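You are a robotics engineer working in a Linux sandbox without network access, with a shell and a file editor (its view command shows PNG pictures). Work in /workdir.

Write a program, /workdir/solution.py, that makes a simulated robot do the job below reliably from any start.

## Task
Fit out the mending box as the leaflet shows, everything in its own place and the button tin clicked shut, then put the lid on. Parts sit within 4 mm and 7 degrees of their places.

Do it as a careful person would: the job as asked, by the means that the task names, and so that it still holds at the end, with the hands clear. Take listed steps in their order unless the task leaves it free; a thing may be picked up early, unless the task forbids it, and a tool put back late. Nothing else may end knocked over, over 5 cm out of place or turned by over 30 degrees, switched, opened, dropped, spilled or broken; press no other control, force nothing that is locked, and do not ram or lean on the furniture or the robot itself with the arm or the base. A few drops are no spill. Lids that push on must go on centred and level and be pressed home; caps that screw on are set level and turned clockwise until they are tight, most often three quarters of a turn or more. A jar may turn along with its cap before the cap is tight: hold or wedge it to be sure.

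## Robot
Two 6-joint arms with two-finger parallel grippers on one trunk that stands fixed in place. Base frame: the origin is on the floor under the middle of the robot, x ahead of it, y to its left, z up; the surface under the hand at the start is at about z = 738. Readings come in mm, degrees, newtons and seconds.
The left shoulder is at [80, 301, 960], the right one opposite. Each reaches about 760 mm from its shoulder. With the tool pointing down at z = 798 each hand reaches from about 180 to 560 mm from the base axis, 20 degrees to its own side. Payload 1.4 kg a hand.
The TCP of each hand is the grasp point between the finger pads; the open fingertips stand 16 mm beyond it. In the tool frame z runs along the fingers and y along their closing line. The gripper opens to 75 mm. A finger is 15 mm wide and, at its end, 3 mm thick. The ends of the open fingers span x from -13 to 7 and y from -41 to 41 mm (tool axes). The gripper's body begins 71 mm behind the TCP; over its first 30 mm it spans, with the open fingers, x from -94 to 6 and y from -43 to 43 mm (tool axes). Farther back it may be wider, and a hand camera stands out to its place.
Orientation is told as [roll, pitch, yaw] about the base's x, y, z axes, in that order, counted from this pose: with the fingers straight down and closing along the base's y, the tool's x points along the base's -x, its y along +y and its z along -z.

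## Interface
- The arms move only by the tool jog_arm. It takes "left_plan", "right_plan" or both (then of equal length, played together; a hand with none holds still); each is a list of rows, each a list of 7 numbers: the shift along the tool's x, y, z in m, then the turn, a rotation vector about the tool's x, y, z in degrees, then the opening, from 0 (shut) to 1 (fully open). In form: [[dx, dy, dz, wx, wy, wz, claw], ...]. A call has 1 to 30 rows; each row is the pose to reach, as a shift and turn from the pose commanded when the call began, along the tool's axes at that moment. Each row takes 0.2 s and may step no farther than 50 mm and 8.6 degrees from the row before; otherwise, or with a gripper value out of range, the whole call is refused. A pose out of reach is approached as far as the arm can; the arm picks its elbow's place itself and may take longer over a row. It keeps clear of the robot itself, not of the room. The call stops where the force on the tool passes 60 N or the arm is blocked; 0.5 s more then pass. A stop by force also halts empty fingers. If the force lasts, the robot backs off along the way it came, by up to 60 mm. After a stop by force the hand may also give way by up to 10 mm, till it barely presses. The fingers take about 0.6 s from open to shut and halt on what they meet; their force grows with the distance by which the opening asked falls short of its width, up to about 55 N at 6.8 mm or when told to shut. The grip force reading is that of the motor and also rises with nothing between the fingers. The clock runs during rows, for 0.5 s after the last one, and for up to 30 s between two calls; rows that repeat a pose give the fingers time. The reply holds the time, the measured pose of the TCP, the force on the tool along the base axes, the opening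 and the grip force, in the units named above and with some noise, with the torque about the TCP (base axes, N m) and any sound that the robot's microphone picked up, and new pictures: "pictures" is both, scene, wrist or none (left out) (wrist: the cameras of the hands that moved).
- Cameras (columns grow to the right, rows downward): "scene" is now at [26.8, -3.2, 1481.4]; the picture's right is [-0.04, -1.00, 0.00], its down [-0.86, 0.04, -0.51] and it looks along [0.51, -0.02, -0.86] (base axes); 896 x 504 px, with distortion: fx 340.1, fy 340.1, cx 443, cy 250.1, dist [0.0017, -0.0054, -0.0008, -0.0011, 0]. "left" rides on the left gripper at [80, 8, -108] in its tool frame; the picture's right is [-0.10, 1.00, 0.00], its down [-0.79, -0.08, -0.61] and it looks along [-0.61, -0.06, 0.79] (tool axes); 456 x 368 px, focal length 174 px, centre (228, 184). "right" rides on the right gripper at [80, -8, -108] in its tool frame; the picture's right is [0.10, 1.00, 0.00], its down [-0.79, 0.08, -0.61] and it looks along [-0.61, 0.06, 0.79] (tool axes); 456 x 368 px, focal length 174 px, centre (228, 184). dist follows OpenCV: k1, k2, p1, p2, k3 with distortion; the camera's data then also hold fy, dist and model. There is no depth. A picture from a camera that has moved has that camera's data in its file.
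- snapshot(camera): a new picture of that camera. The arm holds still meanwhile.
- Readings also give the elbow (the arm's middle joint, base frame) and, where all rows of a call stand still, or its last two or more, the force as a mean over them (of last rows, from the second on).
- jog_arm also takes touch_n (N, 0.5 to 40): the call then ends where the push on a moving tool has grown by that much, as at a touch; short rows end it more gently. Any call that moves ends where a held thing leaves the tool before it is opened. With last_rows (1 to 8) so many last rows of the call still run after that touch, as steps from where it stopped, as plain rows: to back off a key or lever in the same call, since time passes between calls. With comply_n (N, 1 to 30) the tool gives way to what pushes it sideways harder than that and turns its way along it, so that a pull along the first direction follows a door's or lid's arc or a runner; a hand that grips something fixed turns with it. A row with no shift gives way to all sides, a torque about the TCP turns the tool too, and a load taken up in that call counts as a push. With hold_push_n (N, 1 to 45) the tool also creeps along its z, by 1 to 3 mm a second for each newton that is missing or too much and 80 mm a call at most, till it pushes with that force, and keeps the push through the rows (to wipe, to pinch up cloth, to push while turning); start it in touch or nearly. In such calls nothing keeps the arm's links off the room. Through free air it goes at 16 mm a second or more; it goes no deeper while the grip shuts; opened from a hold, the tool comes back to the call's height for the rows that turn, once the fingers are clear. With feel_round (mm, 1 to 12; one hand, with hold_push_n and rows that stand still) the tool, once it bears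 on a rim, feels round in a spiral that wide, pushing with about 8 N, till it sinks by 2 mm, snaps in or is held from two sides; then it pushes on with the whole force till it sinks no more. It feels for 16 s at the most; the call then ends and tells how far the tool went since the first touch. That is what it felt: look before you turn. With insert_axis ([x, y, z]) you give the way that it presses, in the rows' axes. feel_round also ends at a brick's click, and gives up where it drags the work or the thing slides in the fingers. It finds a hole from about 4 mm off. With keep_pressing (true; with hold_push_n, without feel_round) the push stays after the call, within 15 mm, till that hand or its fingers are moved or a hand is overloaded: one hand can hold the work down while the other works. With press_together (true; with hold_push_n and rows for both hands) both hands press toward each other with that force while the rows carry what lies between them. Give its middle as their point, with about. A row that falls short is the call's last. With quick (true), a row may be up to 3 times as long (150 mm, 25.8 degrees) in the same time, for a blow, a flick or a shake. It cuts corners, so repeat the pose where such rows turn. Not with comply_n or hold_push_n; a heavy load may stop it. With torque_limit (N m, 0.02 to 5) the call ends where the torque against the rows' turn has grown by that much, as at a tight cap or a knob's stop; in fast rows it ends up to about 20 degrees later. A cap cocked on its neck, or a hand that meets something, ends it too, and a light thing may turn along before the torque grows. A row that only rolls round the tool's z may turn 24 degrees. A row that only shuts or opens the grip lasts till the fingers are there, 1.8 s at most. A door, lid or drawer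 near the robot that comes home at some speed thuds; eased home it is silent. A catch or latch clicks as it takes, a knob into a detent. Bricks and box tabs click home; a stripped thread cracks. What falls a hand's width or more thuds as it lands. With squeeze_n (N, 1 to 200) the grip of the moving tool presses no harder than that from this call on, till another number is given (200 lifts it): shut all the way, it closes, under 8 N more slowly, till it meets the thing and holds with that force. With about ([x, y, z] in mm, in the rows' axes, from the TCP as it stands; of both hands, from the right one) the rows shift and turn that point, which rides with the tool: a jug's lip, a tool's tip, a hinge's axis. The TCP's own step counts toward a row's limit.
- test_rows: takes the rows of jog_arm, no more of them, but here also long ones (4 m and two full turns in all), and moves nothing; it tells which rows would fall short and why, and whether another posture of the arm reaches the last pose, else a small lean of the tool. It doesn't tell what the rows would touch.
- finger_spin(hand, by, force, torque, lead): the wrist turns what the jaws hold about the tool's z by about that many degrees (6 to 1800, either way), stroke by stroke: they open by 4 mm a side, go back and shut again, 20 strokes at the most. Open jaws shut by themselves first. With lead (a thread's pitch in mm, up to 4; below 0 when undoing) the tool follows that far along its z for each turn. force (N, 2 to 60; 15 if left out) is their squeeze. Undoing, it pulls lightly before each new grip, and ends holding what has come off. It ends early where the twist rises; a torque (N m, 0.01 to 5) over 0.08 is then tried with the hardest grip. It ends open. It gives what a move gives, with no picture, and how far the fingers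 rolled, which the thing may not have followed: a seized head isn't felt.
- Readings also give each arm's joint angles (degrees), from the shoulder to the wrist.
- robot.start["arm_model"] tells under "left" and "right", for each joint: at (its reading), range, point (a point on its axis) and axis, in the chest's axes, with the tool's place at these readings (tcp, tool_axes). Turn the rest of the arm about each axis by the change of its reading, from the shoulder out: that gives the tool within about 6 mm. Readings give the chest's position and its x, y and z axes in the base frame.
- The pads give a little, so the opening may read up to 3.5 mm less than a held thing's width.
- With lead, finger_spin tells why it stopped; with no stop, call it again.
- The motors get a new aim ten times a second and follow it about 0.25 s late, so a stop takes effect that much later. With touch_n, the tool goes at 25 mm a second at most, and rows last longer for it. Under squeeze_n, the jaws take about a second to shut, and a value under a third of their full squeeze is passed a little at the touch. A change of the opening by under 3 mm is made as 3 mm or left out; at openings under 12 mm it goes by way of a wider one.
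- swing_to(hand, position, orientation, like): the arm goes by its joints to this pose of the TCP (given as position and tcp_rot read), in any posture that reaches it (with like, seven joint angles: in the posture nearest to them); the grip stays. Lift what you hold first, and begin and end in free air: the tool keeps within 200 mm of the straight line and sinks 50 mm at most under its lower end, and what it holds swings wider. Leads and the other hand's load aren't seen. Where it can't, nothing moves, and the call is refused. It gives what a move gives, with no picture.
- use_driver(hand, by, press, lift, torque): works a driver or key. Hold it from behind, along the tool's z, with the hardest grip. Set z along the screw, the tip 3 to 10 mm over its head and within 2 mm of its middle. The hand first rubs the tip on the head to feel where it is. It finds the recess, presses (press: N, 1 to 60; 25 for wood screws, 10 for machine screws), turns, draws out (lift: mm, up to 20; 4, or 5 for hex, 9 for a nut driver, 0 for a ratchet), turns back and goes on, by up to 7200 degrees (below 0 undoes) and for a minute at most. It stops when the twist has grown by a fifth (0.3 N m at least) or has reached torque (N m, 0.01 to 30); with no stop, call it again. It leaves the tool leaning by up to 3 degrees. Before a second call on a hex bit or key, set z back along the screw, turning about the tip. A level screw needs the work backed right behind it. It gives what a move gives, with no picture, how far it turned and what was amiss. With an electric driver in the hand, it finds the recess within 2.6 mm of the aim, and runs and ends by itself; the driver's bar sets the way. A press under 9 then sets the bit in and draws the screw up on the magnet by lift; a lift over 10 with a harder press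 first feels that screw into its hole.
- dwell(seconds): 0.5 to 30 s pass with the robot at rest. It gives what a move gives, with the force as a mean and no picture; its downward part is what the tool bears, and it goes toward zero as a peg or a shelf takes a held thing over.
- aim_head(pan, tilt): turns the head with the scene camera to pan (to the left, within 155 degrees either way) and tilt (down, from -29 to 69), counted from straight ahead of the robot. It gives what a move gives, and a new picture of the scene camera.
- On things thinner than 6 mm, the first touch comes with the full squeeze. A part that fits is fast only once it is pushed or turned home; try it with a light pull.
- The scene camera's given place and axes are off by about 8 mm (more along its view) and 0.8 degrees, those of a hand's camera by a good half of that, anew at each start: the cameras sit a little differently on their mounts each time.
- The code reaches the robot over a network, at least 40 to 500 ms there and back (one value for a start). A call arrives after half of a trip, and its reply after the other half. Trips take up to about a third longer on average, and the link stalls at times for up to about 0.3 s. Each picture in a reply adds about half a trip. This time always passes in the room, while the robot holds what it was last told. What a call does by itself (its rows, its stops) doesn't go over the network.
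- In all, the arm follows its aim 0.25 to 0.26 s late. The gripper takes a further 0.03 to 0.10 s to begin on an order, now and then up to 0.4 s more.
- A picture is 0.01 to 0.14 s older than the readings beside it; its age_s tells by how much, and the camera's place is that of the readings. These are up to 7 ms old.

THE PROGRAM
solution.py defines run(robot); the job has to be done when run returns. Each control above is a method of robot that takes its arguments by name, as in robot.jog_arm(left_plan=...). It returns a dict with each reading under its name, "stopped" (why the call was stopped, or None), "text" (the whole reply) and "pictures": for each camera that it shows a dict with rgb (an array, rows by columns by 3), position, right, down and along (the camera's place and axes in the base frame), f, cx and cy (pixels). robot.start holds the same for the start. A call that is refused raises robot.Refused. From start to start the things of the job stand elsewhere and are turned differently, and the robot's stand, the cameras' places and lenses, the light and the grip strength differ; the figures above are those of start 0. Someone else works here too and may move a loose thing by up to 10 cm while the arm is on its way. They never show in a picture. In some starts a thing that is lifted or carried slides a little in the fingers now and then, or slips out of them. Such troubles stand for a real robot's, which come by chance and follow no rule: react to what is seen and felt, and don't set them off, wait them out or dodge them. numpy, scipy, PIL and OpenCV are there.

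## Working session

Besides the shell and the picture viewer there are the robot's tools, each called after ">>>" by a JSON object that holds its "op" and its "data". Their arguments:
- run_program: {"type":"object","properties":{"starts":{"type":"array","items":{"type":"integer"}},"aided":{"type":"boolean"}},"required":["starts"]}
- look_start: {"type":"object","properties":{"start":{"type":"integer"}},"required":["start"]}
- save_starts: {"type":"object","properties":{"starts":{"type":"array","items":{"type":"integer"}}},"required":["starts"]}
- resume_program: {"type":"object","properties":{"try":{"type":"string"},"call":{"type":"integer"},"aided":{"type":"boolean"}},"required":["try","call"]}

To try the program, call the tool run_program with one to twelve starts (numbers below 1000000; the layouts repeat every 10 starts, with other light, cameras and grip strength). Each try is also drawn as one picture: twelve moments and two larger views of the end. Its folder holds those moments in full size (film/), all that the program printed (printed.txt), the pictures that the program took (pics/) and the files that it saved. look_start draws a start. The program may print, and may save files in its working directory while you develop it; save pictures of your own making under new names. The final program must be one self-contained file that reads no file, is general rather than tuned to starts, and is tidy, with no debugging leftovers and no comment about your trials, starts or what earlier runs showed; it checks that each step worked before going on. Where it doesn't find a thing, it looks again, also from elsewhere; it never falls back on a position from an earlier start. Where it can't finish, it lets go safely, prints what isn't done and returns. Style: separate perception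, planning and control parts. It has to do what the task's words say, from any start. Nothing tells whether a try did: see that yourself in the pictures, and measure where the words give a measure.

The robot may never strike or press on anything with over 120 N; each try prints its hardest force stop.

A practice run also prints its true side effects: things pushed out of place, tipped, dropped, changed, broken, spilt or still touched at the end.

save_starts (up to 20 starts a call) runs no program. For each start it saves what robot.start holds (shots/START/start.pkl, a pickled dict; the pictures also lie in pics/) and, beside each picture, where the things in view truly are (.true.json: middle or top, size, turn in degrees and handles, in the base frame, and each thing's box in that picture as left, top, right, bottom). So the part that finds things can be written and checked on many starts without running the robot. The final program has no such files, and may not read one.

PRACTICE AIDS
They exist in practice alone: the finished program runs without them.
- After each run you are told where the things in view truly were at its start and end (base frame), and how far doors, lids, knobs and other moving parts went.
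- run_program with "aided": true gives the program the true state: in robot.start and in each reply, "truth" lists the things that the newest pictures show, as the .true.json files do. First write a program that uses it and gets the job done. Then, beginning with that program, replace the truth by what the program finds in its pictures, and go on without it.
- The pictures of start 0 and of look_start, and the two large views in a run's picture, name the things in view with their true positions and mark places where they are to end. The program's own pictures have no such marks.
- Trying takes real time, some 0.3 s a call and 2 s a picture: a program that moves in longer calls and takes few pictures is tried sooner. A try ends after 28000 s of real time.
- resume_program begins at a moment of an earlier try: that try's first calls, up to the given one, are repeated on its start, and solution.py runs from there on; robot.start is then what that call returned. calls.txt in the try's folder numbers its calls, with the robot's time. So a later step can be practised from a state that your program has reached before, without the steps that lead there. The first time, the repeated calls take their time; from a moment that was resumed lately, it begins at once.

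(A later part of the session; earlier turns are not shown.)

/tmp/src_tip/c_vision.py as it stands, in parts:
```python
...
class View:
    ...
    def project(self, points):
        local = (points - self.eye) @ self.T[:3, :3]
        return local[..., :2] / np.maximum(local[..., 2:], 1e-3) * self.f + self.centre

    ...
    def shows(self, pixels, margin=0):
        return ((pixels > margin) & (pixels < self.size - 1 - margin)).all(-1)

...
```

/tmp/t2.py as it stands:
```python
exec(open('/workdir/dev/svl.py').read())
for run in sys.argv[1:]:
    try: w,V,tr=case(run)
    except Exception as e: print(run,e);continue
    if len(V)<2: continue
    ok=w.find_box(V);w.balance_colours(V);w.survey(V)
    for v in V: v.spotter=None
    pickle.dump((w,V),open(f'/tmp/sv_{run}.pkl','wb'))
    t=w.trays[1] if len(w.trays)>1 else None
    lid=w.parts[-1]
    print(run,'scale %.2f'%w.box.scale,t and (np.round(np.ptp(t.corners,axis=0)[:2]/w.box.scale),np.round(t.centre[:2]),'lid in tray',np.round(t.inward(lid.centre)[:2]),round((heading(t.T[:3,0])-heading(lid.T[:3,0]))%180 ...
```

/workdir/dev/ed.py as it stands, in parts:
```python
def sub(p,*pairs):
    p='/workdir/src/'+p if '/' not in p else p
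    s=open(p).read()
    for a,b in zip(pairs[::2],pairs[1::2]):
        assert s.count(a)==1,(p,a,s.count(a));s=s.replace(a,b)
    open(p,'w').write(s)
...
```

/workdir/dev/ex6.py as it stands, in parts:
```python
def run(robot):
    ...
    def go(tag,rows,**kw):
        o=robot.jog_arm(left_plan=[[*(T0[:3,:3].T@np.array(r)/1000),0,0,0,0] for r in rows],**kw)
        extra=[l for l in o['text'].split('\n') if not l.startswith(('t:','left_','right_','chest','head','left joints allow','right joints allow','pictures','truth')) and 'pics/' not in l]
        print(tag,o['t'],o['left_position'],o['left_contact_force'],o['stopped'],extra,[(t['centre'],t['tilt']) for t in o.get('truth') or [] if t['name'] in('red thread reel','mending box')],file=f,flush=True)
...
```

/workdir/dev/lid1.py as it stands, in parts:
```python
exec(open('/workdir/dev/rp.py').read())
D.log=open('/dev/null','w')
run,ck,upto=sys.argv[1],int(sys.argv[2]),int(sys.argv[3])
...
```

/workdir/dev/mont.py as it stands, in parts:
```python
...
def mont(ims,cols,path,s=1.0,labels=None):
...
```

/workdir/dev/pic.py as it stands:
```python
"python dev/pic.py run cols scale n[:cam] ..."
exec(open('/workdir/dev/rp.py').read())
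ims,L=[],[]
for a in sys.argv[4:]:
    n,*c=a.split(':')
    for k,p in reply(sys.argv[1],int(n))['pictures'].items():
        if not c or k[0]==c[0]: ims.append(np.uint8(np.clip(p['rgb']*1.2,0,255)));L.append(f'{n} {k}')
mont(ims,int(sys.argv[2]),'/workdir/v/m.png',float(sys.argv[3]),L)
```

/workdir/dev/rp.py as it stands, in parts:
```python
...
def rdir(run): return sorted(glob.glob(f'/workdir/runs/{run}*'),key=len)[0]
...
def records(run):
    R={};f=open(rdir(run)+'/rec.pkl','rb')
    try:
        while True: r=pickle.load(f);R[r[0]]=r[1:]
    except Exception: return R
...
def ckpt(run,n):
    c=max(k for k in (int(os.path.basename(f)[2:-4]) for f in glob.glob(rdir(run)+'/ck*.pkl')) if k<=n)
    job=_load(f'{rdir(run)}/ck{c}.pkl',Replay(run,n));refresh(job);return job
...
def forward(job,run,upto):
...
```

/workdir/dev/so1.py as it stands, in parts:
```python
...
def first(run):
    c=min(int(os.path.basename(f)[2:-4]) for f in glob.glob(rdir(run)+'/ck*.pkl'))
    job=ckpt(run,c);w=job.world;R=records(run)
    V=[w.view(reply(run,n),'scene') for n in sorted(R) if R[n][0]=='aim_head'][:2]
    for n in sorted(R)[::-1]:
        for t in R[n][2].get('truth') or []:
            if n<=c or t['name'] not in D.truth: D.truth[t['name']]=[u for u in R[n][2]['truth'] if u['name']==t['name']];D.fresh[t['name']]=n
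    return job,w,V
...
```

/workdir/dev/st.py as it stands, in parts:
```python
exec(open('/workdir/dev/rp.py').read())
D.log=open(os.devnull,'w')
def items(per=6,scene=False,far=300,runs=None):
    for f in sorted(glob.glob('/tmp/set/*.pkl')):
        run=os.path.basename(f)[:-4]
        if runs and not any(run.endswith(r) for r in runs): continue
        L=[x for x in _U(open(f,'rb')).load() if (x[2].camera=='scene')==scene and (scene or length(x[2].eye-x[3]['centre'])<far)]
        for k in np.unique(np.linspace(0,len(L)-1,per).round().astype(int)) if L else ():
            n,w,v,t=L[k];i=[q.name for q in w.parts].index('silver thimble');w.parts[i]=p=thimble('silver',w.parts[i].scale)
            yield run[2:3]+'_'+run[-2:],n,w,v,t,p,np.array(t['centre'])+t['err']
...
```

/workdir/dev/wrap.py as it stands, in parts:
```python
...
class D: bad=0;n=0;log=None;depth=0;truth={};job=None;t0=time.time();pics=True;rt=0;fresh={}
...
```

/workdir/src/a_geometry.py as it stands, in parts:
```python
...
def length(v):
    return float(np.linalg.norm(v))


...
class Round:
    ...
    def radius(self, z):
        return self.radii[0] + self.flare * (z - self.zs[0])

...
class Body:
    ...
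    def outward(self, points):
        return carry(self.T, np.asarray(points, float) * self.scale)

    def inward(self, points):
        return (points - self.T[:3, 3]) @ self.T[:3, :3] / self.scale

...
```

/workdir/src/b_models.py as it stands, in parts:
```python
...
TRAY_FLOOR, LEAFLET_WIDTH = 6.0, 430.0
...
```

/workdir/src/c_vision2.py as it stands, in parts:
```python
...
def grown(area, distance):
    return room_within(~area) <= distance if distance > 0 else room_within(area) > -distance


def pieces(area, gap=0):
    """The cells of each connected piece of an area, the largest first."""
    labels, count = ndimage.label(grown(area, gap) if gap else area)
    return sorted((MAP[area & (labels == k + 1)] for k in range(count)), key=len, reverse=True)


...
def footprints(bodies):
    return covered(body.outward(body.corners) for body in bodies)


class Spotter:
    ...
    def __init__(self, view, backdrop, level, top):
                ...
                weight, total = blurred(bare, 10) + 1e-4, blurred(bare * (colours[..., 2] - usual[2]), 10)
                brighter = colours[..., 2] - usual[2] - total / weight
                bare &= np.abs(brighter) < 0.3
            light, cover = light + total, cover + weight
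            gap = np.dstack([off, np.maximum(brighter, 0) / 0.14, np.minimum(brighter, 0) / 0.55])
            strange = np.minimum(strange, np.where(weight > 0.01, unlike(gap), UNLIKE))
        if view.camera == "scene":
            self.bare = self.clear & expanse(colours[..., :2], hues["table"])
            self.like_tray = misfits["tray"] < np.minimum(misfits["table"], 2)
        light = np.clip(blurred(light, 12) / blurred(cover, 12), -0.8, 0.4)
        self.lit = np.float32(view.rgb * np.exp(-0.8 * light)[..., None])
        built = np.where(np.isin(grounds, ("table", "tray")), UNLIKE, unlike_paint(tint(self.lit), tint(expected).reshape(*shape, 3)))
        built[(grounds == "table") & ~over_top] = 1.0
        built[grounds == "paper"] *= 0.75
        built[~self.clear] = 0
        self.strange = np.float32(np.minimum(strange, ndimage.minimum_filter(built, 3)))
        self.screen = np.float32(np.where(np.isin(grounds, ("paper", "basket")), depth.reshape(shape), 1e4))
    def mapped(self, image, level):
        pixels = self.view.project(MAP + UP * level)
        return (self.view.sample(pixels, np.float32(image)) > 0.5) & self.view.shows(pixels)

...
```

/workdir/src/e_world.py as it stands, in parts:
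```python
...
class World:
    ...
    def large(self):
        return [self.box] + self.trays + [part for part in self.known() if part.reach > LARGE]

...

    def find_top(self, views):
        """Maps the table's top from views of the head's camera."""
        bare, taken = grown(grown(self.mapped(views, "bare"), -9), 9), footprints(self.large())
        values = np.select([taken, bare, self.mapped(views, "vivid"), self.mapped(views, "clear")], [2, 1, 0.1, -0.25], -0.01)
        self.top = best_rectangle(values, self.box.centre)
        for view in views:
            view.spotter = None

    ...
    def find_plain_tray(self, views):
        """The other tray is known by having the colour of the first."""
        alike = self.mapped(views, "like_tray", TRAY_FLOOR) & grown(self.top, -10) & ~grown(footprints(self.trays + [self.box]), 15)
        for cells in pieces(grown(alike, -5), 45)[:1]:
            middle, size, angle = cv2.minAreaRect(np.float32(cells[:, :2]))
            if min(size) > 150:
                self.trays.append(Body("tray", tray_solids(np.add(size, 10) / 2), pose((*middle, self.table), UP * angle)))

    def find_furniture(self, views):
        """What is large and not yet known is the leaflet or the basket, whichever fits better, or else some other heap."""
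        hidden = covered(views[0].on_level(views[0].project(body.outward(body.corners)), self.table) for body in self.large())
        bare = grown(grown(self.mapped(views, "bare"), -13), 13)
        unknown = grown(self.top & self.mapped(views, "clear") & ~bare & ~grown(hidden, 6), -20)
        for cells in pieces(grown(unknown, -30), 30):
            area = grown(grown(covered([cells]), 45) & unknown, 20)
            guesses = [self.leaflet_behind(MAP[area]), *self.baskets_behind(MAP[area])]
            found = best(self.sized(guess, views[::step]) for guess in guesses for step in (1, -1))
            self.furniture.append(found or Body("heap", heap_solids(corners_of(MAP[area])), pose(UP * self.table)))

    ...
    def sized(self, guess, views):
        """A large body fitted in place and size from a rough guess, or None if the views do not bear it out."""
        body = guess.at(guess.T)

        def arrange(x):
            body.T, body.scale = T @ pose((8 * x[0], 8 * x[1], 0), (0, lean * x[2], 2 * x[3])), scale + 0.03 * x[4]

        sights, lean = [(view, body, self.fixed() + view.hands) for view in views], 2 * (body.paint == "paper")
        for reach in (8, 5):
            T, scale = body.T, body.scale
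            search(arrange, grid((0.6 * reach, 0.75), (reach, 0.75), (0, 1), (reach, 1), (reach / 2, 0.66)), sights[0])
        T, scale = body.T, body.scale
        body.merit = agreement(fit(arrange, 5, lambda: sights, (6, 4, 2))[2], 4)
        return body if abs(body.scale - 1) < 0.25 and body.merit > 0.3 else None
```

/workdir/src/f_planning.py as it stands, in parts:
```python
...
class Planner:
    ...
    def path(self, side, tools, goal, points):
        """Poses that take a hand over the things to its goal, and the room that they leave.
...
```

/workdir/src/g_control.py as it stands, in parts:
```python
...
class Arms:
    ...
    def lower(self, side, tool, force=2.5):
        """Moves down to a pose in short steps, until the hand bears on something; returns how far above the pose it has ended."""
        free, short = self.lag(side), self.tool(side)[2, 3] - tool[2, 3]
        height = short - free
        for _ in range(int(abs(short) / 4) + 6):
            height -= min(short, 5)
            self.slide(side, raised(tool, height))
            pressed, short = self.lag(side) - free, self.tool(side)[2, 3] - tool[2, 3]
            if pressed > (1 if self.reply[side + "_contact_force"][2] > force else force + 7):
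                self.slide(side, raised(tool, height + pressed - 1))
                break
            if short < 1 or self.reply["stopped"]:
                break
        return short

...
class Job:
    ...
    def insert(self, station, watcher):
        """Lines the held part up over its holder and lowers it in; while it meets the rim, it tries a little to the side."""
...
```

```bash
cd /workdir && cat > /tmp/e1.py <<'EOF'
import sys;sys.path.insert(0,'/workdir/dev')
from ed import *
sub('c_vision2.py','''def pieces(area, gap=0):
    """The cells of each connected piece of an area, the largest first."""
    labels, count = ndimage.label(grown(area, gap) if gap else area)
''','''def pieces(area, bridges):
    """The cells of each piece of an area that hangs together, also by way of some other cells; the largest first."""
    labels, count = ndimage.label(area | bridges)
''')
sub('e_world.py','''        """The other tray is known by having the colour of the first."""
        alike = self.mapped(views, "like_tray", TRAY_FLOOR) & grown(self.top, -10) & ~grown(footprints(self.trays + [self.box]), 15)
        for cells in pieces(grown(alike, -5), 45)[:1]:
''','''        """The other tray is known by having the colour of the first, which shows in patches between the things on it."""
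        free = grown(self.top, -10) & ~grown(footprints(self.trays + [self.box]), 15)
        alike = grown(self.mapped(views, "like_tray", TRAY_FLOOR) & free, -5)
        laden = grown(free & ~self.bare_cells(views, 9), -9)
        for cells in pieces(alike, grown(alike, 45) | grown(alike, 100) & laden)[:1]:
''','''        bare, taken = grown(grown(self.mapped(views, "bare"), -9), 9), footprints(self.large())
''','''        bare, taken = self.bare_cells(views, 9), footprints(self.large())
''','''    def find_top(self, views):
''','''    def bare_cells(self, views, radius):
        """The cells in which the bare table shows, in patches of at least some radius."""
        return grown(grown(self.mapped(views, "bare"), -radius), radius)

    def find_top(self, views):
''','''        bare = grown(grown(self.mapped(views, "bare"), -13), 13)
        unknown = grown(self.top & self.mapped(views, "clear") & ~bare & ~grown(hidden, 6), -20)
        for cells in pieces(grown(unknown, -30), 30):
''','''        unknown = grown(self.top & self.mapped(views, "clear") & ~self.bare_cells(views, 13) & ~grown(hidden, 6), -20)
        cores = grown(unknown, -30)
        for cells in pieces(cores, grown(cores, 30)):
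''','body.merit > 0.3 else None','body.merit > 0.45 else None')
sub('c_vision2.py','self.like_tray = misfits["tray"] < np.minimum(misfits["table"], 2)','self.like_tray = self.clear & (misfits["tray"] < np.minimum(misfits["table"], 2))')
EOF
cat dev/ed.py; python /tmp/e1.py && R="$(ls -d runs/020* runs/028* runs/030* runs/031* runs/032* | xargs -n1 basename | sort -t t -k3.1 | awk '{n=$0; sub(/.*start/,"",n); print n%10, $0}' | sort -n | cut -d' ' -f2)"; echo $R > /tmp/allruns; time (echo $R | xargs -n 25 -P 2 python /tmp/t2.py > /tmp/t2.out 2>&1); awk '{n=$1; sub(/.*start/,"",n); print n%10, $0}' /tmp/t2.out | sort -n | sed 's/array//g; s/np.float64//g; s/  */ /g' | cut -c1-230
```

```text
def sub(p,*pairs):
    p='/workdir/src/'+p if '/' not in p else p
    s=open(p).read()
    for a,b in zip(pairs[::2],pairs[1::2]):
        assert s.count(a)==1,(p,a,s.count(a));s=s.replace(a,b)
    open(p,'w').write(s)
def cut(p,a,b,new):
    "replace from a up to (not incl.) b"
    p='/workdir/src/'+p if '/' not in p else p
    s=open(p).read();assert s.count(a)==1,(a,s.count(a));i=s.index(a);j=s.index(b,i+1) if b else len(s)
    open(p,'w').write(s[:i]+new+s[j:])
Still running in the background as job /tmp/bash_jobs.1000/770210b50f03 (pid 17366).
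```

```bash
cd /workdir && cat /tmp/bash_jobs.1000/770210b50f03/stdout | tail -60; cat dev/lg.sh
```

```text
def sub(p,*pairs):
    p='/workdir/src/'+p if '/' not in p else p
    s=open(p).read()
    for a,b in zip(pairs[::2],pairs[1::2]):
        assert s.count(a)==1,(p,a,s.count(a));s=s.replace(a,b)
    open(p,'w').write(s)
def cut(p,a,b,new):
    "replace from a up to (not incl.) b"
    p='/workdir/src/'+p if '/' not in p else p
    s=open(p).read();assert s.count(a)==1,(a,s.count(a));i=s.index(a);j=s.index(b,i+1) if b else len(s)
    open(p,'w').write(s[:i]+new+s[j:])
#!/bin/bash
# lg.sh run from to [j] : compact log
awk -v a=${2:-0} -v b=${3:-99999} '($1+0>=a && $1+0<=b)' /workdir/runs/$1*/log.txt | grep -vE "${4:+^$}${4:- \. (jog|aim)|viewpoint|> (advance|find|hover|take|bring|insert|check|recover)|register .* surprise [12]?[0-9]\.}" | sed -E 's/ +/ /g; s/\[ /\[/g; s/ \]/\]/g; s/\. / /g; s/\.\]/]/g; s/ \[[0-4]\.[0-9]s\]//; s/^ ?([0-9]+) [0-9]+s/\1/; s/ scale [0-9.]+//; s/(width [0-9]+)\.[0-9]+/\1/' | sed -E "s/own-only \[[^]]*\]//" | grep -vE "${X:-^$}" | cut -c1-${W:-200}
```

```bash
cd /workdir && cat /tmp/t2.out | wc -l; for r in 032_start39 031_start29 030_start19; do echo == $r; grep -n "put cost.*onward [1-9]" runs/$r/log.txt | head -2; done; X="path|search_for|viewpoint|lower" W=130 dev/lg.sh 032_start39 125 165 j
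```

```text
40
== 032_start39
199: 105   313s     put cost 13.7 [498. 103. 781.] tilt 53 onward 10.4 tilt 0 [0.0s]
== 031_start29
231: 123   345s     put cost 13.2 [498.  98. 785.] tilt 52 onward 10.2 tilt 0 [0.0s]
1099: 575  1090s     put cost 14.3 [375. 647. 759.] tilt 26 onward 13.1 tilt 94 [0.0s]
== 030_start19
198: 104   299s     put cost 14.3 [498. 100. 784.] tilt 45 onward 10.3 tilt 0 [0.0s]
1057: 552  1022s     put cost 14.2 [340. 728. 758.] tilt 18 onward 13.0 tilt 94 [0.0s]
125  jog r 1 [491.5, 101.5, 791.3] F [-3.0, -2.0, 0.2] w 3.3 
125 sink True [-0.3 1.4 0.7]
126  jog r 1 {'squeeze_n': 200} [490.7, 101.0, 790.8] F [1.1, 1.1, -1.0] w 11.5 
127  jog r 7 [491.1, 101.5, 845.5] F [-2.8, -1.3, 0.2] w 11.5 
127 > advance
127 > find
128  jog r 17 [319.8, -171.0, 979.3] F [1.0, 1.2, 1.0] w 11.5 
129  jog r 19 [334.2, -320.9, 974.6] F [-1.3, -1.2, -1.6] w 11.5 
130  jog l 15 [499.7, 150.6, 855.6] F [-1.8, 0.8, -0.2] w 75.1 
131  jog l 1 {'pictures': 'wrist'} [499.7, 150.6, 855.7] F [-1.2, 0.1, -1.2] w 75.1 
131 register left agr 0.84 surprise 8.0 box [543.8 122.9 736.8 10.8]
131 review short divider 2 True [496.2 115.5 769.9] tilt 0 cert 0.38 terr [4.2 3.5 -2.1]
131 notch_side 0.00
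132  jog l 10 [492.1, 158.6, 859.5] F [1.1, 1.3, -0.7] w 75.1 
133  jog l 1 {'pictures': 'wrist'} [492.0, 158.6, 859.3] F [0.8, -0.2, -1.2] w 75.1 
133 register left agr 0.86 surprise 2.1 box [543.8 122.9 736.8 10.9]
133 review short divider 2 True [496.3 115.4 769.7] tilt 0 cert 0.45 terr [4.3 3.4 -2.3]
133 notch_side 0.00
134  jog l 24 [479.0, 136.3, 847.3] F [0.8, -0.8, -0.1] w 75.1 
135  jog l 14 [499.9, 106.2, 854.4] F [-1.6, -0.2, -0.5] w 75.1 
136  jog l 1 {'pictures': 'wrist'} [500.0, 106.3, 854.4] F [-1.3, -0.7, -0.6] w 75.1 
136 register left agr 0.84 surprise 3.9 box [543.7 122.9 736.8 10.9]
136 review short divider 2 True [496.3 115.4 769.7] tilt 0 cert 0.48 terr [4.3 3.4 -2.3]
136 notch_side 0.00
137  jog l 15 [465.5, 90.2, 855.9] F [-1.3, -0.2, -0.3] w 75.1 
138  jog l 1 {'pictures': 'wrist'} [465.5, 90.1, 855.9] F [-1.0, 1.8, 0.0] w 75.1 
138 register left agr 0.80 surprise 27.4 box [543.6 123 736.8 10.8]
138 review short divider 2 True [496.3 115.4 769.7] tilt 0 cert 0.49 terr [4.3 3.4 -2.3]
138 notch_side 0.00
138 review short divider 1 True [516.5 -98.1 766.4] tilt 0 cert 0.28 terr [4.5 1.9 -1.6]
138 notch_side 0.00
138 > hover
138 pick short divider 2 cost 5.6 left [486 168 786] tilt 30 width 4 stations 1
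139  jog l 20 [483.0, 165.8, 833.5] F [-2.0, -0.9, 0.3] w 20.0 
140  jog l 1 {'pictures': 'wrist'} [482.9, 165.5, 833.3] F [-0.5, -0.2, -0.3] w 20.0 
140 register left agr 0.76 surprise 15.9 box [543.7 122.8 736.8 10.8]
140 review short divider 2 True [496.2 115.4 769.5] tilt 0 cert 0.45 terr [4.2 3.4 -2.5]
140 > take
141  jog l 2 [484.7, 163.2, 820.3] F [0.3, 1.0, 1.2] w 20.0 
142  jog l 1 [484.5, 163.2, 814.7] F [-0.3, 0.2, 0.3] w 20.0 
143  jog l 1 [484.8, 164.0, 810.0] F [0.1, -0.3, 0.8] w 20.0 
144  jog l 1 [484.9, 164.4, 804.1] F [0.2, -0.1, 0.1] w 20.0 
145  jog l 1 [485.1, 163.7, 798.4] F [-0.1, -0.4, 0.8] w 20.0 
146  jog l 1 [484.3, 163.4, 794.2] F [0.1, 0.6, 0.0] w 20.0 
147  jog l 1 [484.5, 163.2, 789.0] F [-0.6, 0.0, -0.3] w 20.0 
148  jog l 1 [483.8, 163.3, 785.7] F [0.0, -0.7, 1.0] w 20.0 
149  jog l 1 {'pictures': 'wrist'} [483.8, 163.3, 785.7] F [0.4, -0.9, 0.4] w 20.0 
149 register left agr 0.65 surprise 10.8 box [543.7 122.7 736.8 10.8]
149 review short divider 2 True [498.6 120.6 769.3] tilt 9 cert 0.30 terr [6.6 8.6 -2.7]
150  jog l 2 [484.1, 165.1, 787.1] F [1.0, -0.8, -1.4] w 20.0 
151  jog l 1 {'squeeze_n': 55} [482.3, 164.6, 786.6] F [3.8, -1.1, 3.3] w 5.2 
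152  jog l 10 [466.6, 173.3, 865.8] F [0.7, -0.2, -8.3] w 3.3 
152 > bring
152 put cost 1.9 [581 183 785] tilt 30 onward 0.0 tilt 0
153  jog l 16 [564.7, 187.6, 853.4] F [-4.5, 0.9, -9.1] w 3.3 
154  jog r 21 [571.3, -2.7, 907.6] F [-1.8, -0.4, 0.4] w 75.1 
155  jog lr 1 {'pictures': 'wrist'} [571.2, -2.7, 907.7] F [-0.5, -0.9, 0.0] w 75.1 
155 register left agr 0.04 surprise inf box [543.7 122.7 736.8 10.8]
155 register left agr 0.04 surprise inf box [543.7 122.7 736.8 10.8]
155 register left agr 0.03 surprise inf box [543.7 122.7 736.8 10.8]
155 register left agr 0.08 surprise inf box [543.7 122.7 736.8 10.8]
155 register left agr 0.08 surprise inf box [543.7 122.7 736.8 10.8]
155 in_hand NONE
155 > insert
156  jog l 2 [569.1, 185.0, 829.9] F [3.9, -0.7, -7.0] w 3.3 
157  jog lr 1 {'pictures': 'wrist'} [571.5, -2.6, 907.6] F [-0.3, -0.4, 0.5] w 75.1 
157 register left agr 0.04 surprise inf box [543.7 122.7 736.8 10.8]
157 register left agr 0.04 surprise inf box [543.7 122.7 736.8 10.8]
157 register left agr 0.11 surprise inf box [543.7 122.7 736.8 10.8]
157 register left agr 0.09 surprise inf box [543.7 122.7 736.8 10.8]
157 register left agr 0.09 surprise inf box [543.7 122.7 736.8 10.8]
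157 in_hand short divider 2 agr 0.49 moved(tool) [-0.7 -0.7 4.3 -0.2 -1.8 -0.3] off seat [-9.7 4.5 38.3 0.2 1.8 1.1]  [4 4.2 -2.7]
158  jog l 1 [575.2, 184.6, 840.9] F [-3.1, 0.4, -9.2] w 3.3 
159  jog lr 1 {'pictures': 'wrist'} [571.5, -2.5, 907.6] F [-0.3, 0.0, 0.7] w 75.1 
159 register left agr 0.06 surprise inf box [543.7 122.7 736.8 10.8]
159 register left agr 0.06 surprise inf box [543.7 122.7 736.8 10.8]
159 register left agr 0.10 surprise inf box [543.7 122.7 736.8 10.8]
159 register left agr 0.10 surprise inf box [543.7 122.7 736.8 10.8]
159 register left agr 0.10 surprise inf box [543.7 122.7 736.8 10.8]
160  jog l 20 [351.5, 295.6, 967.4] F [2.0, -0.9, -7.6] w 3.3 
161  jog l 24 [73.3, 578.1, 944.1] F [1.3, 0.5, -7.1] w 3.3 
162  jog l 1 [54.9, 577.5, 944.4] F [0.1, -0.4, -7.9] w 3.3 
163  jog r 21 [316.1, -179.2, 978.0] F [1.6, 0.4, 0.5] w 75.1 
164  jog r 24 [162.0, -563.7, 973.8] F [-0.1, 0.9, 0.9] w 75.1 
165  jog r 4 [82.8, -581.4, 974.0] F [0.6, -1.4, -0.6] w 75.1 
```

```bash
cd /workdir && cat > /tmp/fz.py <<'EOF'
exec(open('/workdir/dev/rp.py').read())
import re
rows=[]
for run in sys.argv[1:]:
    R=records(run);L=open(rdir(run)+'/log.txt').read().split('\n')
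    att=[(int(l.split()[0]),l.split('pick ')[1].split(' cost')[0]) for l in L if ' pick ' in l and 'cost' in l]
    for n in sorted(R):
        name,kw,o=R[n]
        if kw.get('squeeze_n',200)<200 and n+1 in R and len(R[n+1][1].get('left_plan',R[n+1][1].get('right_plan',[])))>3:
            s='left' if 'left_plan' in kw else 'right';o1=R[n+1][2];p=[a for k,a in att if k<=n][-1]
            rows.append((run,n,p,o[s+'_contact_force'][2],o1[s+'_contact_force'][2],length(o1[s+'_torque'])))
import collections
G=collections.defaultdict(list)
for r in rows: G[re.sub(r' \d','',r[2]).split()[-1] if 'lid' not in r[2] else r[2]].append(r)
for k,v in G.items():
    f=np.array([r[4] for r in v]);t=np.array([r[5] for r in v]);print(k,len(v),np.percentile(f,[0,5,50,95,100]),np.percentile(t,[50,95,100])*100)
for r in sorted(rows,key=lambda r:r[4])[:40]:
    if r[2]!='box lid' or r[4]<-6:print(r)
EOF
python /tmp/fz.py $(ls -d runs/031* runs/032* | xargs -n1 basename)
```

```text
divider 62 [-8.3 -1.7 -0.6  0.   0.2] [ 3.5  6.4 52.2]
reel 113 [-1.9 -1.5 -0.6  0.4  0.8] [3.3 6.3 9.2]
case 35 [-1.7 -1.4 -0.6  0.4  0.5] [3.2 5.6 6.8]
thimble 42 [-1.7 -1.4 -0.6  0.2  0.6] [3.7 6.4 9.1]
cushion 12 [-1.6 -1.3 -0.5  0.   0.1] [3.6 5.2 5.4]
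tin 12 [-2.1 -2.  -1.  -0.4  0. ] [2.3 5.2 5.7]
tin lid 12 [-1.5 -1.2 -0.8 -0.1  0.1] [3.9 4.6 4.7]
mushroom 12 [-1.7 -1.5 -1.1 -0.3 -0.1] [3.4 4.6 5.4]
measure 15 [-1.7 -1.5 -0.6 -0.   0.1] [3.3 6.  6.5]
box lid 12 [-13.3 -10.   -3.3  -2.1  -1.5] [ 3.8 17.3 31.1]
('032_start35', 843, 'box lid', 2.0, -13.3, 0.31080540535840107)
('032_start39', 151, 'short divider 2', 3.3, -8.3, 0.5216320542297991)
('031_start14', 786, 'box lid', 0.9, -7.3, 0.030000000000000002)
('032_start26', 759, 'box lid', -0.1, -6.3, 0.03)
('031_start29', 675, 'button tin', -0.2, -2.1, 0.01414213562373095)
('032_start35', 657, 'button tin', 0.1, -2.0, 0.017320508075688773)
('032_start35', 252, 'blue reel', 0.4, -1.9, 0.017320508075688773)
('031_start14', 107, 'short divider 1', 0.4, -1.8, 0.03)
('032_start30', 214, 'red reel', 0.0, -1.8, 0.022360679774997897)
('032_start35', 180, 'green reel', -0.4, -1.8, 0.05830951894845301)
('032_start37', 60, 'long divider', 0.9, -1.8, 0.03741657386773942)
('031_start25', 493, 'gold thimble', 0.4, -1.7, 0.03)
('031_start25', 712, 'green needle case', 0.4, -1.7, 0.05196152422706632)
('032_start26', 154, 'short divider 1', -0.1, -1.7, 0.03)
('032_start26', 685, 'darning mushroom', 0.2, -1.7, 0.01414213562373095)
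('032_start26', 721, 'tape measure', 0.3, -1.7, 0.06480740698407861)
('031_start14', 384, 'white reel', 0.4, -1.6, 0.03741657386773942)
('031_start20', 665, 'pin cushion', 1.4, -1.6, 0.042426406871192854)
('031_start28', 189, 'red reel', 0.5, -1.6, 0.03741657386773942)
('032_start31', 62, 'long divider', 2.5, -1.6, 0.022360679774997897)
('032_start37', 331, 'yellow reel', 0.4, -1.6, 0.04123105625617661)
('031_start14', 349, 'yellow reel', 0.0, -1.5, 0.05916079783099616)
('031_start21', 62, 'long divider', 1.0, -1.5, 0.030000000000000002)
('031_start28', 372, 'white reel', 1.8, -1.5, 0.050990195135927854)
('032_start26', 614, 'button tin', 1.8, -1.5, 0.024494897427831782)
('032_start30', 715, 'tin lid', 1.7, -1.5, 0.044721359549995794)
('032_start31', 101, 'short divider 1', 0.3, -1.5, 0.06480740698407861)
('032_start31', 294, 'yellow reel', 0.6, -1.5, 0.03162277660168379)
('032_start37', 473, 'silver thimble', 0.1, -1.5, 0.0469041575982343)
('031_start14', 237, 'red reel', -0.9, -1.4, 0.01)
('031_start20', 846, 'tape measure', -0.1, -1.4, 0.042426406871192854)
```

```bash
cd /workdir && sleep 60; cat /tmp/bash_jobs.1000/770210b50f03/stdout | tail -n +12
```

```text
(no output)
```

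```bash
cd /workdir && cat /tmp/x3.py; cat /tmp/mode; python dev/pic.py 039_start35 2 1.6 866 878 884 890; python - <<'EOF'
import json
for k in range(10):
    t=json.load(open(f'/workdir/shots/{k}/pics/000_scene.true.json'))['things']
    print(k,[(x['name'],{a:b for a,b in x.items() if a not in('name','box')}) for x in t if x['name'] in('mending box lid','long divider') or 'tray' in x['name']])
EOF
```

```text
def _exp(s):
    a,w,pl=s.arms,s.world,s.planner;side='right';D.n=843
    a.commanded={c:tool_read(a.reply,c) for c in SIDES};a.opening[side]=0
    lid=w.parts[-1];tray=w.trays[1];T0=a.tool(side)
    def rep(tag,pic=False):
        a.jog({side:[a.commanded[side]]*3},**({'pictures':'both'} if pic else {}))
        LOG('EXP',tag,a.reply.get(side+'_mean force'),a.reply[side+'_torque'],'w',a.width(side),'dz %.1f'%(a.tool(side)[2,3]-T0[2,3]),'lag %.1f'%a.lag(side),'rot',difference(a.tool(side),T0)[3:],'L',a.reply['left_contact_force'],a.reply['left_position'],a.reply['stopped'],[l for l in a.reply['text'].split('\n') if 'heard' in l])
    mode=open('/tmp/mode').read().split()
    free=lid.T[:3,1]*np.sign((tray.centre-lid.centre)@lid.T[:3,1]);edge=lid.T[:3,3]+free*97;axis=np.cross(UP,free)
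    along=lid.T[:3,0]*np.sign(lid.T[0,0]);spot=edge+free*float(mode[0])+along*float(mode[1]);spot[2]=w.table+TRAY_FLOOR
    az=heading(spot-SHOULDERS['left'])
    tools=np.array([pose(spot)@spin(az+turn) @ pose(turn=(0, 180 - tilt, 0)) @spin(roll)@ pose((-1, 0, -21)) for tilt in range(0, 66, 5) for turn in range(-30,31,15) for roll in (-90,-45,0,45,90)])
    room=w.calibration.room('left',tools);c=np.where(room>.3,pl.tightness(tools,0,())+5/(room.clip(0)+1)+3*tools[:,2,2],np.inf);tool=tools[c.argmin()];LOG('EXP',c.min(),_tl(tool))
    a.opening['left']=0
    poses,r=pl.path('left',a.tools(),raised(tool@pose(-UP*45),25),a.points('left'));LOG('EXP path',r)
    assert r>0;a.follow('left',poses[1:]);a.slide('left',raised(tool,12));a.lower('left',raised(tool,-15))
    start=a.tool('left')
    def bear(force):
      for _ in range(25):
        felt=np.array(a.reply['left_contact_force']);shift,turn=difference(start,a.tool('left')).reshape(2,3)
        LOG('bear',felt,shift,turn,a.reply['stopped'])
        if felt[2]>force: break
        a.jog({'left':[moved(a.commanded['left'],(1.1*felt)*(1,1,0)-6*UP,turn)]})
    bear(25)
    rep('base',True)
    outer=lid.T[:3,3]-free*97
    for ang in (2,4,6,8,10,12,14,16,18,20,22,24):
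        a.slide(side,moved(T0,turn=-axis*ang,about=outer));rep(f'pry {ang}',ang in(12,18,24))
    raise KeyboardInterrupt
Job.fit_out=_exp
16 -50
0 [('long divider', {'centre': [469.0, -212.0, 764.0], 'size': [257.0, 4.0, 40.0], 'yaw': -4.0, 'tilt': 0, 'foot_top_z': [744.0, 784.0]}), ('mending box lid', {'centre': [461.0, -322.0, 775.0], 'size': [278.0, 182.0, 62.0], 'yaw': -4.0, 'tilt': 0, 'foot_top_z': [744.0, 806.0]})]
1 [('long divider', {'centre': [496.0, -216.0, 761.0], 'size': [268.0, 4.0, 42.0], 'yaw': -7.0, 'tilt': 0, 'foot_top_z': [740.0, 782.0]}), ('mending box lid', {'centre': [483.0, -317.0, 773.0], 'size': [289.0, 189.0, 65.0], 'yaw': -7.0, 'tilt': 0, 'foot_top_z': [740.0, 805.0]})]
2 [('long divider', {'centre': [498.0, -239.0, 765.0], 'size': [250.0, 4.0, 39.0], 'yaw': 0.0, 'tilt': 0, 'foot_top_z': [746.0, 785.0]}), ('mending box lid', {'centre': [498.0, -347.0, 776.0], 'size': [270.0, 177.0, 60.0], 'yaw': 0.0, 'tilt': 0, 'foot_top_z': [746.0, 806.0]})]
3 [('long divider', {'centre': [347.0, -236.0, 770.0], 'size': [272.0, 4.0, 42.0], 'yaw': -16.0, 'tilt': 0, 'foot_top_z': [749.0, 791.0]}), ('mending box lid', {'centre': [315.0, -347.0, 781.0], 'size': [293.0, 192.0, 66.0], 'yaw': -16.0, 'tilt': 0, 'foot_top_z': [749.0, 814.0]})]
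4 [('long divider', {'centre': [406.0, -73.0, 776.0], 'size': [282.0, 4.0, 44.0], 'yaw': 11.0, 'tilt': 0, 'foot_top_z': [754.0, 798.0]}), ('mending box lid', {'centre': [425.0, -197.0, 795.0], 'size': [304.0, 199.0, 68.0], 'yaw': 11.0, 'tilt': 0, 'foot_top_z': [761.0, 829.0]})]
5 [('long divider', {'centre': [380.0, -354.0, 771.0], 'size': [277.0, 4.0, 43.0], 'yaw': -14.0, 'tilt': 0, 'foot_top_z': [749.0, 792.0]}), ('mending box lid', {'centre': [355.0, -458.0, 783.0], 'size': [298.0, 195.0, 67.0], 'yaw': -14.0, 'tilt': 0, 'foot_top_z': [749.0, 816.0]})]
6 [('long divider', {'centre': [404.0, -254.0, 774.0], 'size': [257.0, 4.0, 40.0], 'yaw': -12.0, 'tilt': 0, 'foot_top_z': [754.0, 794.0]}), ('mending box lid', {'centre': [379.0, -371.0, 785.0], 'size': [277.0, 181.0, 62.0], 'yaw': -12.0, 'tilt': 0, 'foot_top_z': [754.0, 816.0]})]
7 [('long divider', {'centre': [405.0, -203.0, 770.0], 'size': [255.0, 4.0, 40.0], 'yaw': -14.0, 'tilt': 0, 'foot_top_z': [750.0, 790.0]}), ('mending box lid', {'centre': [376.0, -320.0, 781.0], 'size': [275.0, 180.0, 62.0], 'yaw': -14.0, 'tilt': 0, 'foot_top_z': [750.0, 812.0]})]
8 [('long divider', {'centre': [354.0, -180.0, 772.0], 'size': [256.0, 4.0, 40.0], 'yaw': -14.0, 'tilt': 0, 'foot_top_z': [752.0, 792.0]}), ('mending box lid', {'centre': [324.0, -295.0, 783.0], 'size': [276.0, 181.0, 62.0], 'yaw': -14.0, 'tilt': 0, 'foot_top_z': [752.0, 814.0]})]
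9 [('long divider', {'centre': [570.0, -145.0, 768.0], 'size': [286.0, 4.0, 45.0], 'yaw': 11.0, 'tilt': 0, 'foot_top_z': [745.0, 790.0]}), ('mending box lid', {'centre': [591.0, -252.0, 780.0], 'size': [308.0, 202.0, 69.0], 'yaw': 11.0, 'tilt': 0, 'foot_top_z': [745.0, 814.0]})]
```

View /workdir/v/m.png

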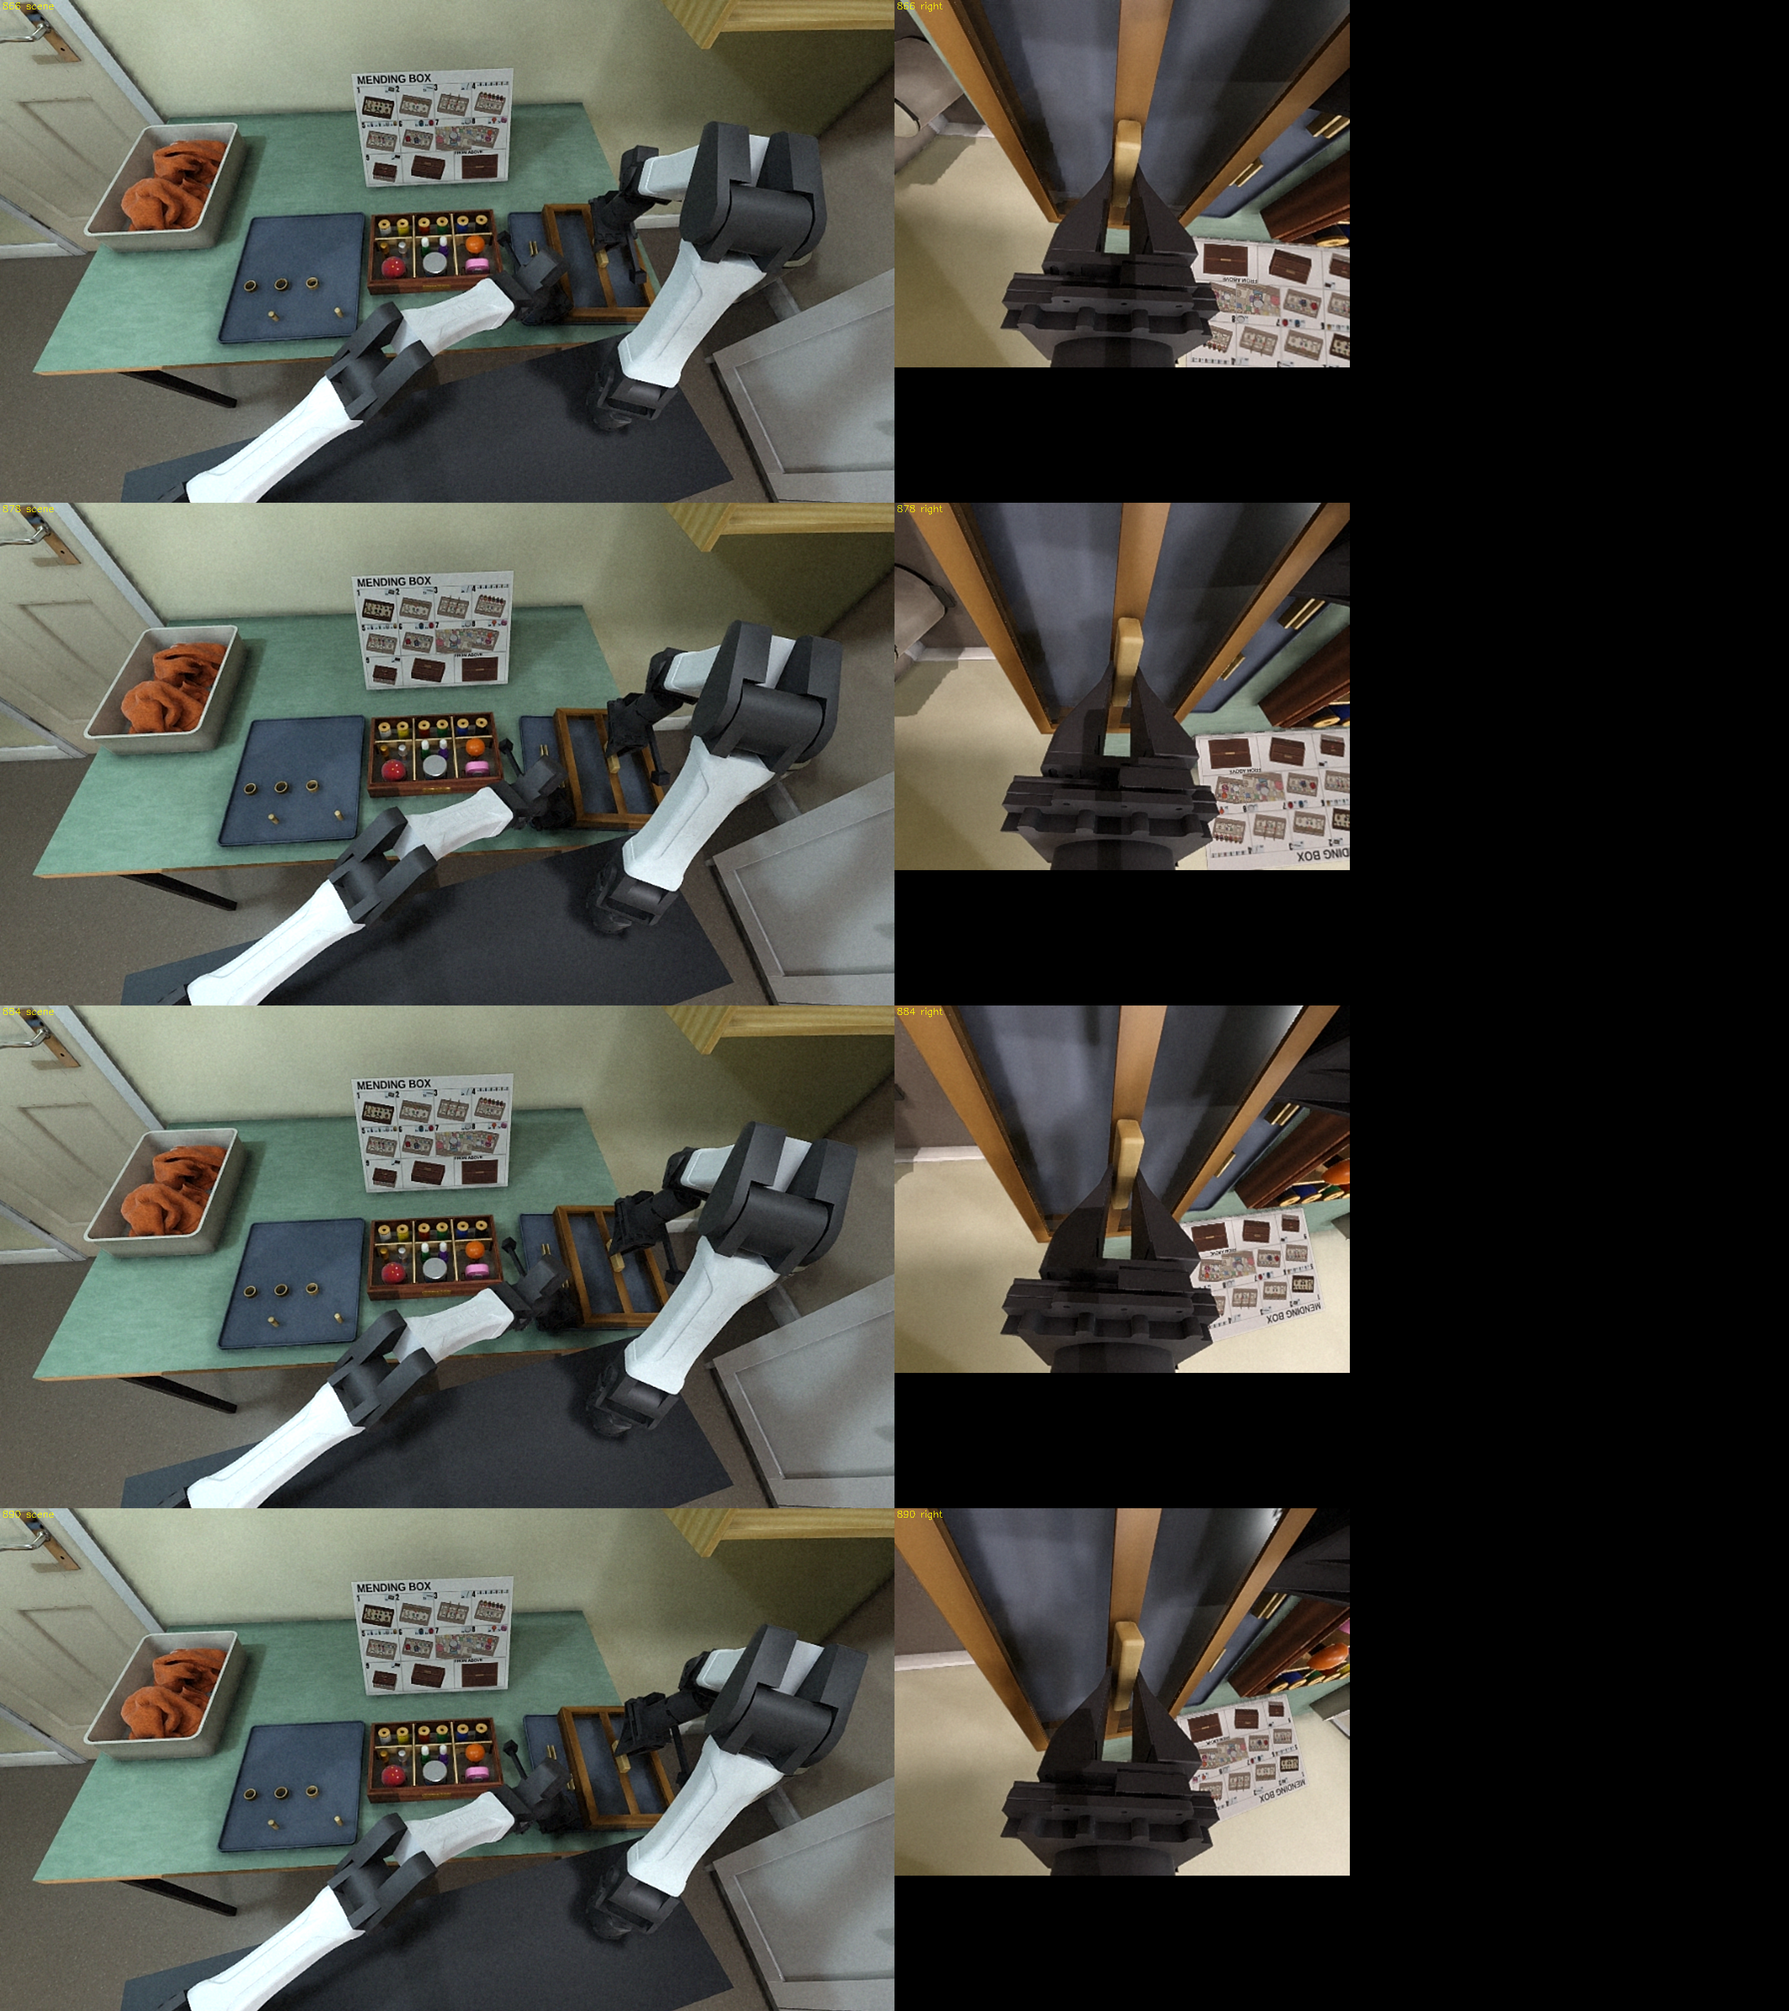

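```bash
cat /tmp/bash_jobs.1000/770210b50f03/stdout | tail -n +12; cat /tmp/t2.out | wc -l
```

```text
46
```

```bash
cd /workdir && cat > /tmp/t3.py <<'EOF'
exec(open('/workdir/dev/rp.py').read())
D.log=open('/dev/null','w')
run='032_start35'
job=ckpt(run,800);w=job.world;n0=D.n;lid=ckpt(run,817).world.parts[-1];D.n=n0
V=forward(job,run,842);ims=[]
for n,vs in V.items():
  for v in vs:
    for sx in(-1,1):
      for sy in (-1,1):
        p=lid.outward((sx*145,sy*95,3));e=lid.inward(v.eye)
        if v.shows(v.project(p)) and length(p-v.eye)<330:
            c=v.project(p);r=40*v.f/length(p-v.eye)*1.3;s=150/r
            M=np.array([[s,0,150-c[0]*s],[0,s,150-c[1]*s]]);im=cv2.warpAffine(np.clip(255*(v.rgb/255)**.6,0,255).astype(np.uint8),M,(300,300),flags=cv2.INTER_CUBIC)
            cv2.putText(im,f'{n} {sx} {sy} {e.round()}',(3,14),0,.45,(255,255,0),1);ims.append(im)
print(len(ims),lid.T);mont(ims[:20],5,'/workdir/v/m.png',1)
EOF
python /tmp/t3.py
```

```text
14 [[  -1.    -0.2   -0.   360.1]
 [   0.2   -1.     0.  -460.9]
 [  -0.     0.     1.   747.8]
 [   0.     0.     0.     1. ]]
```

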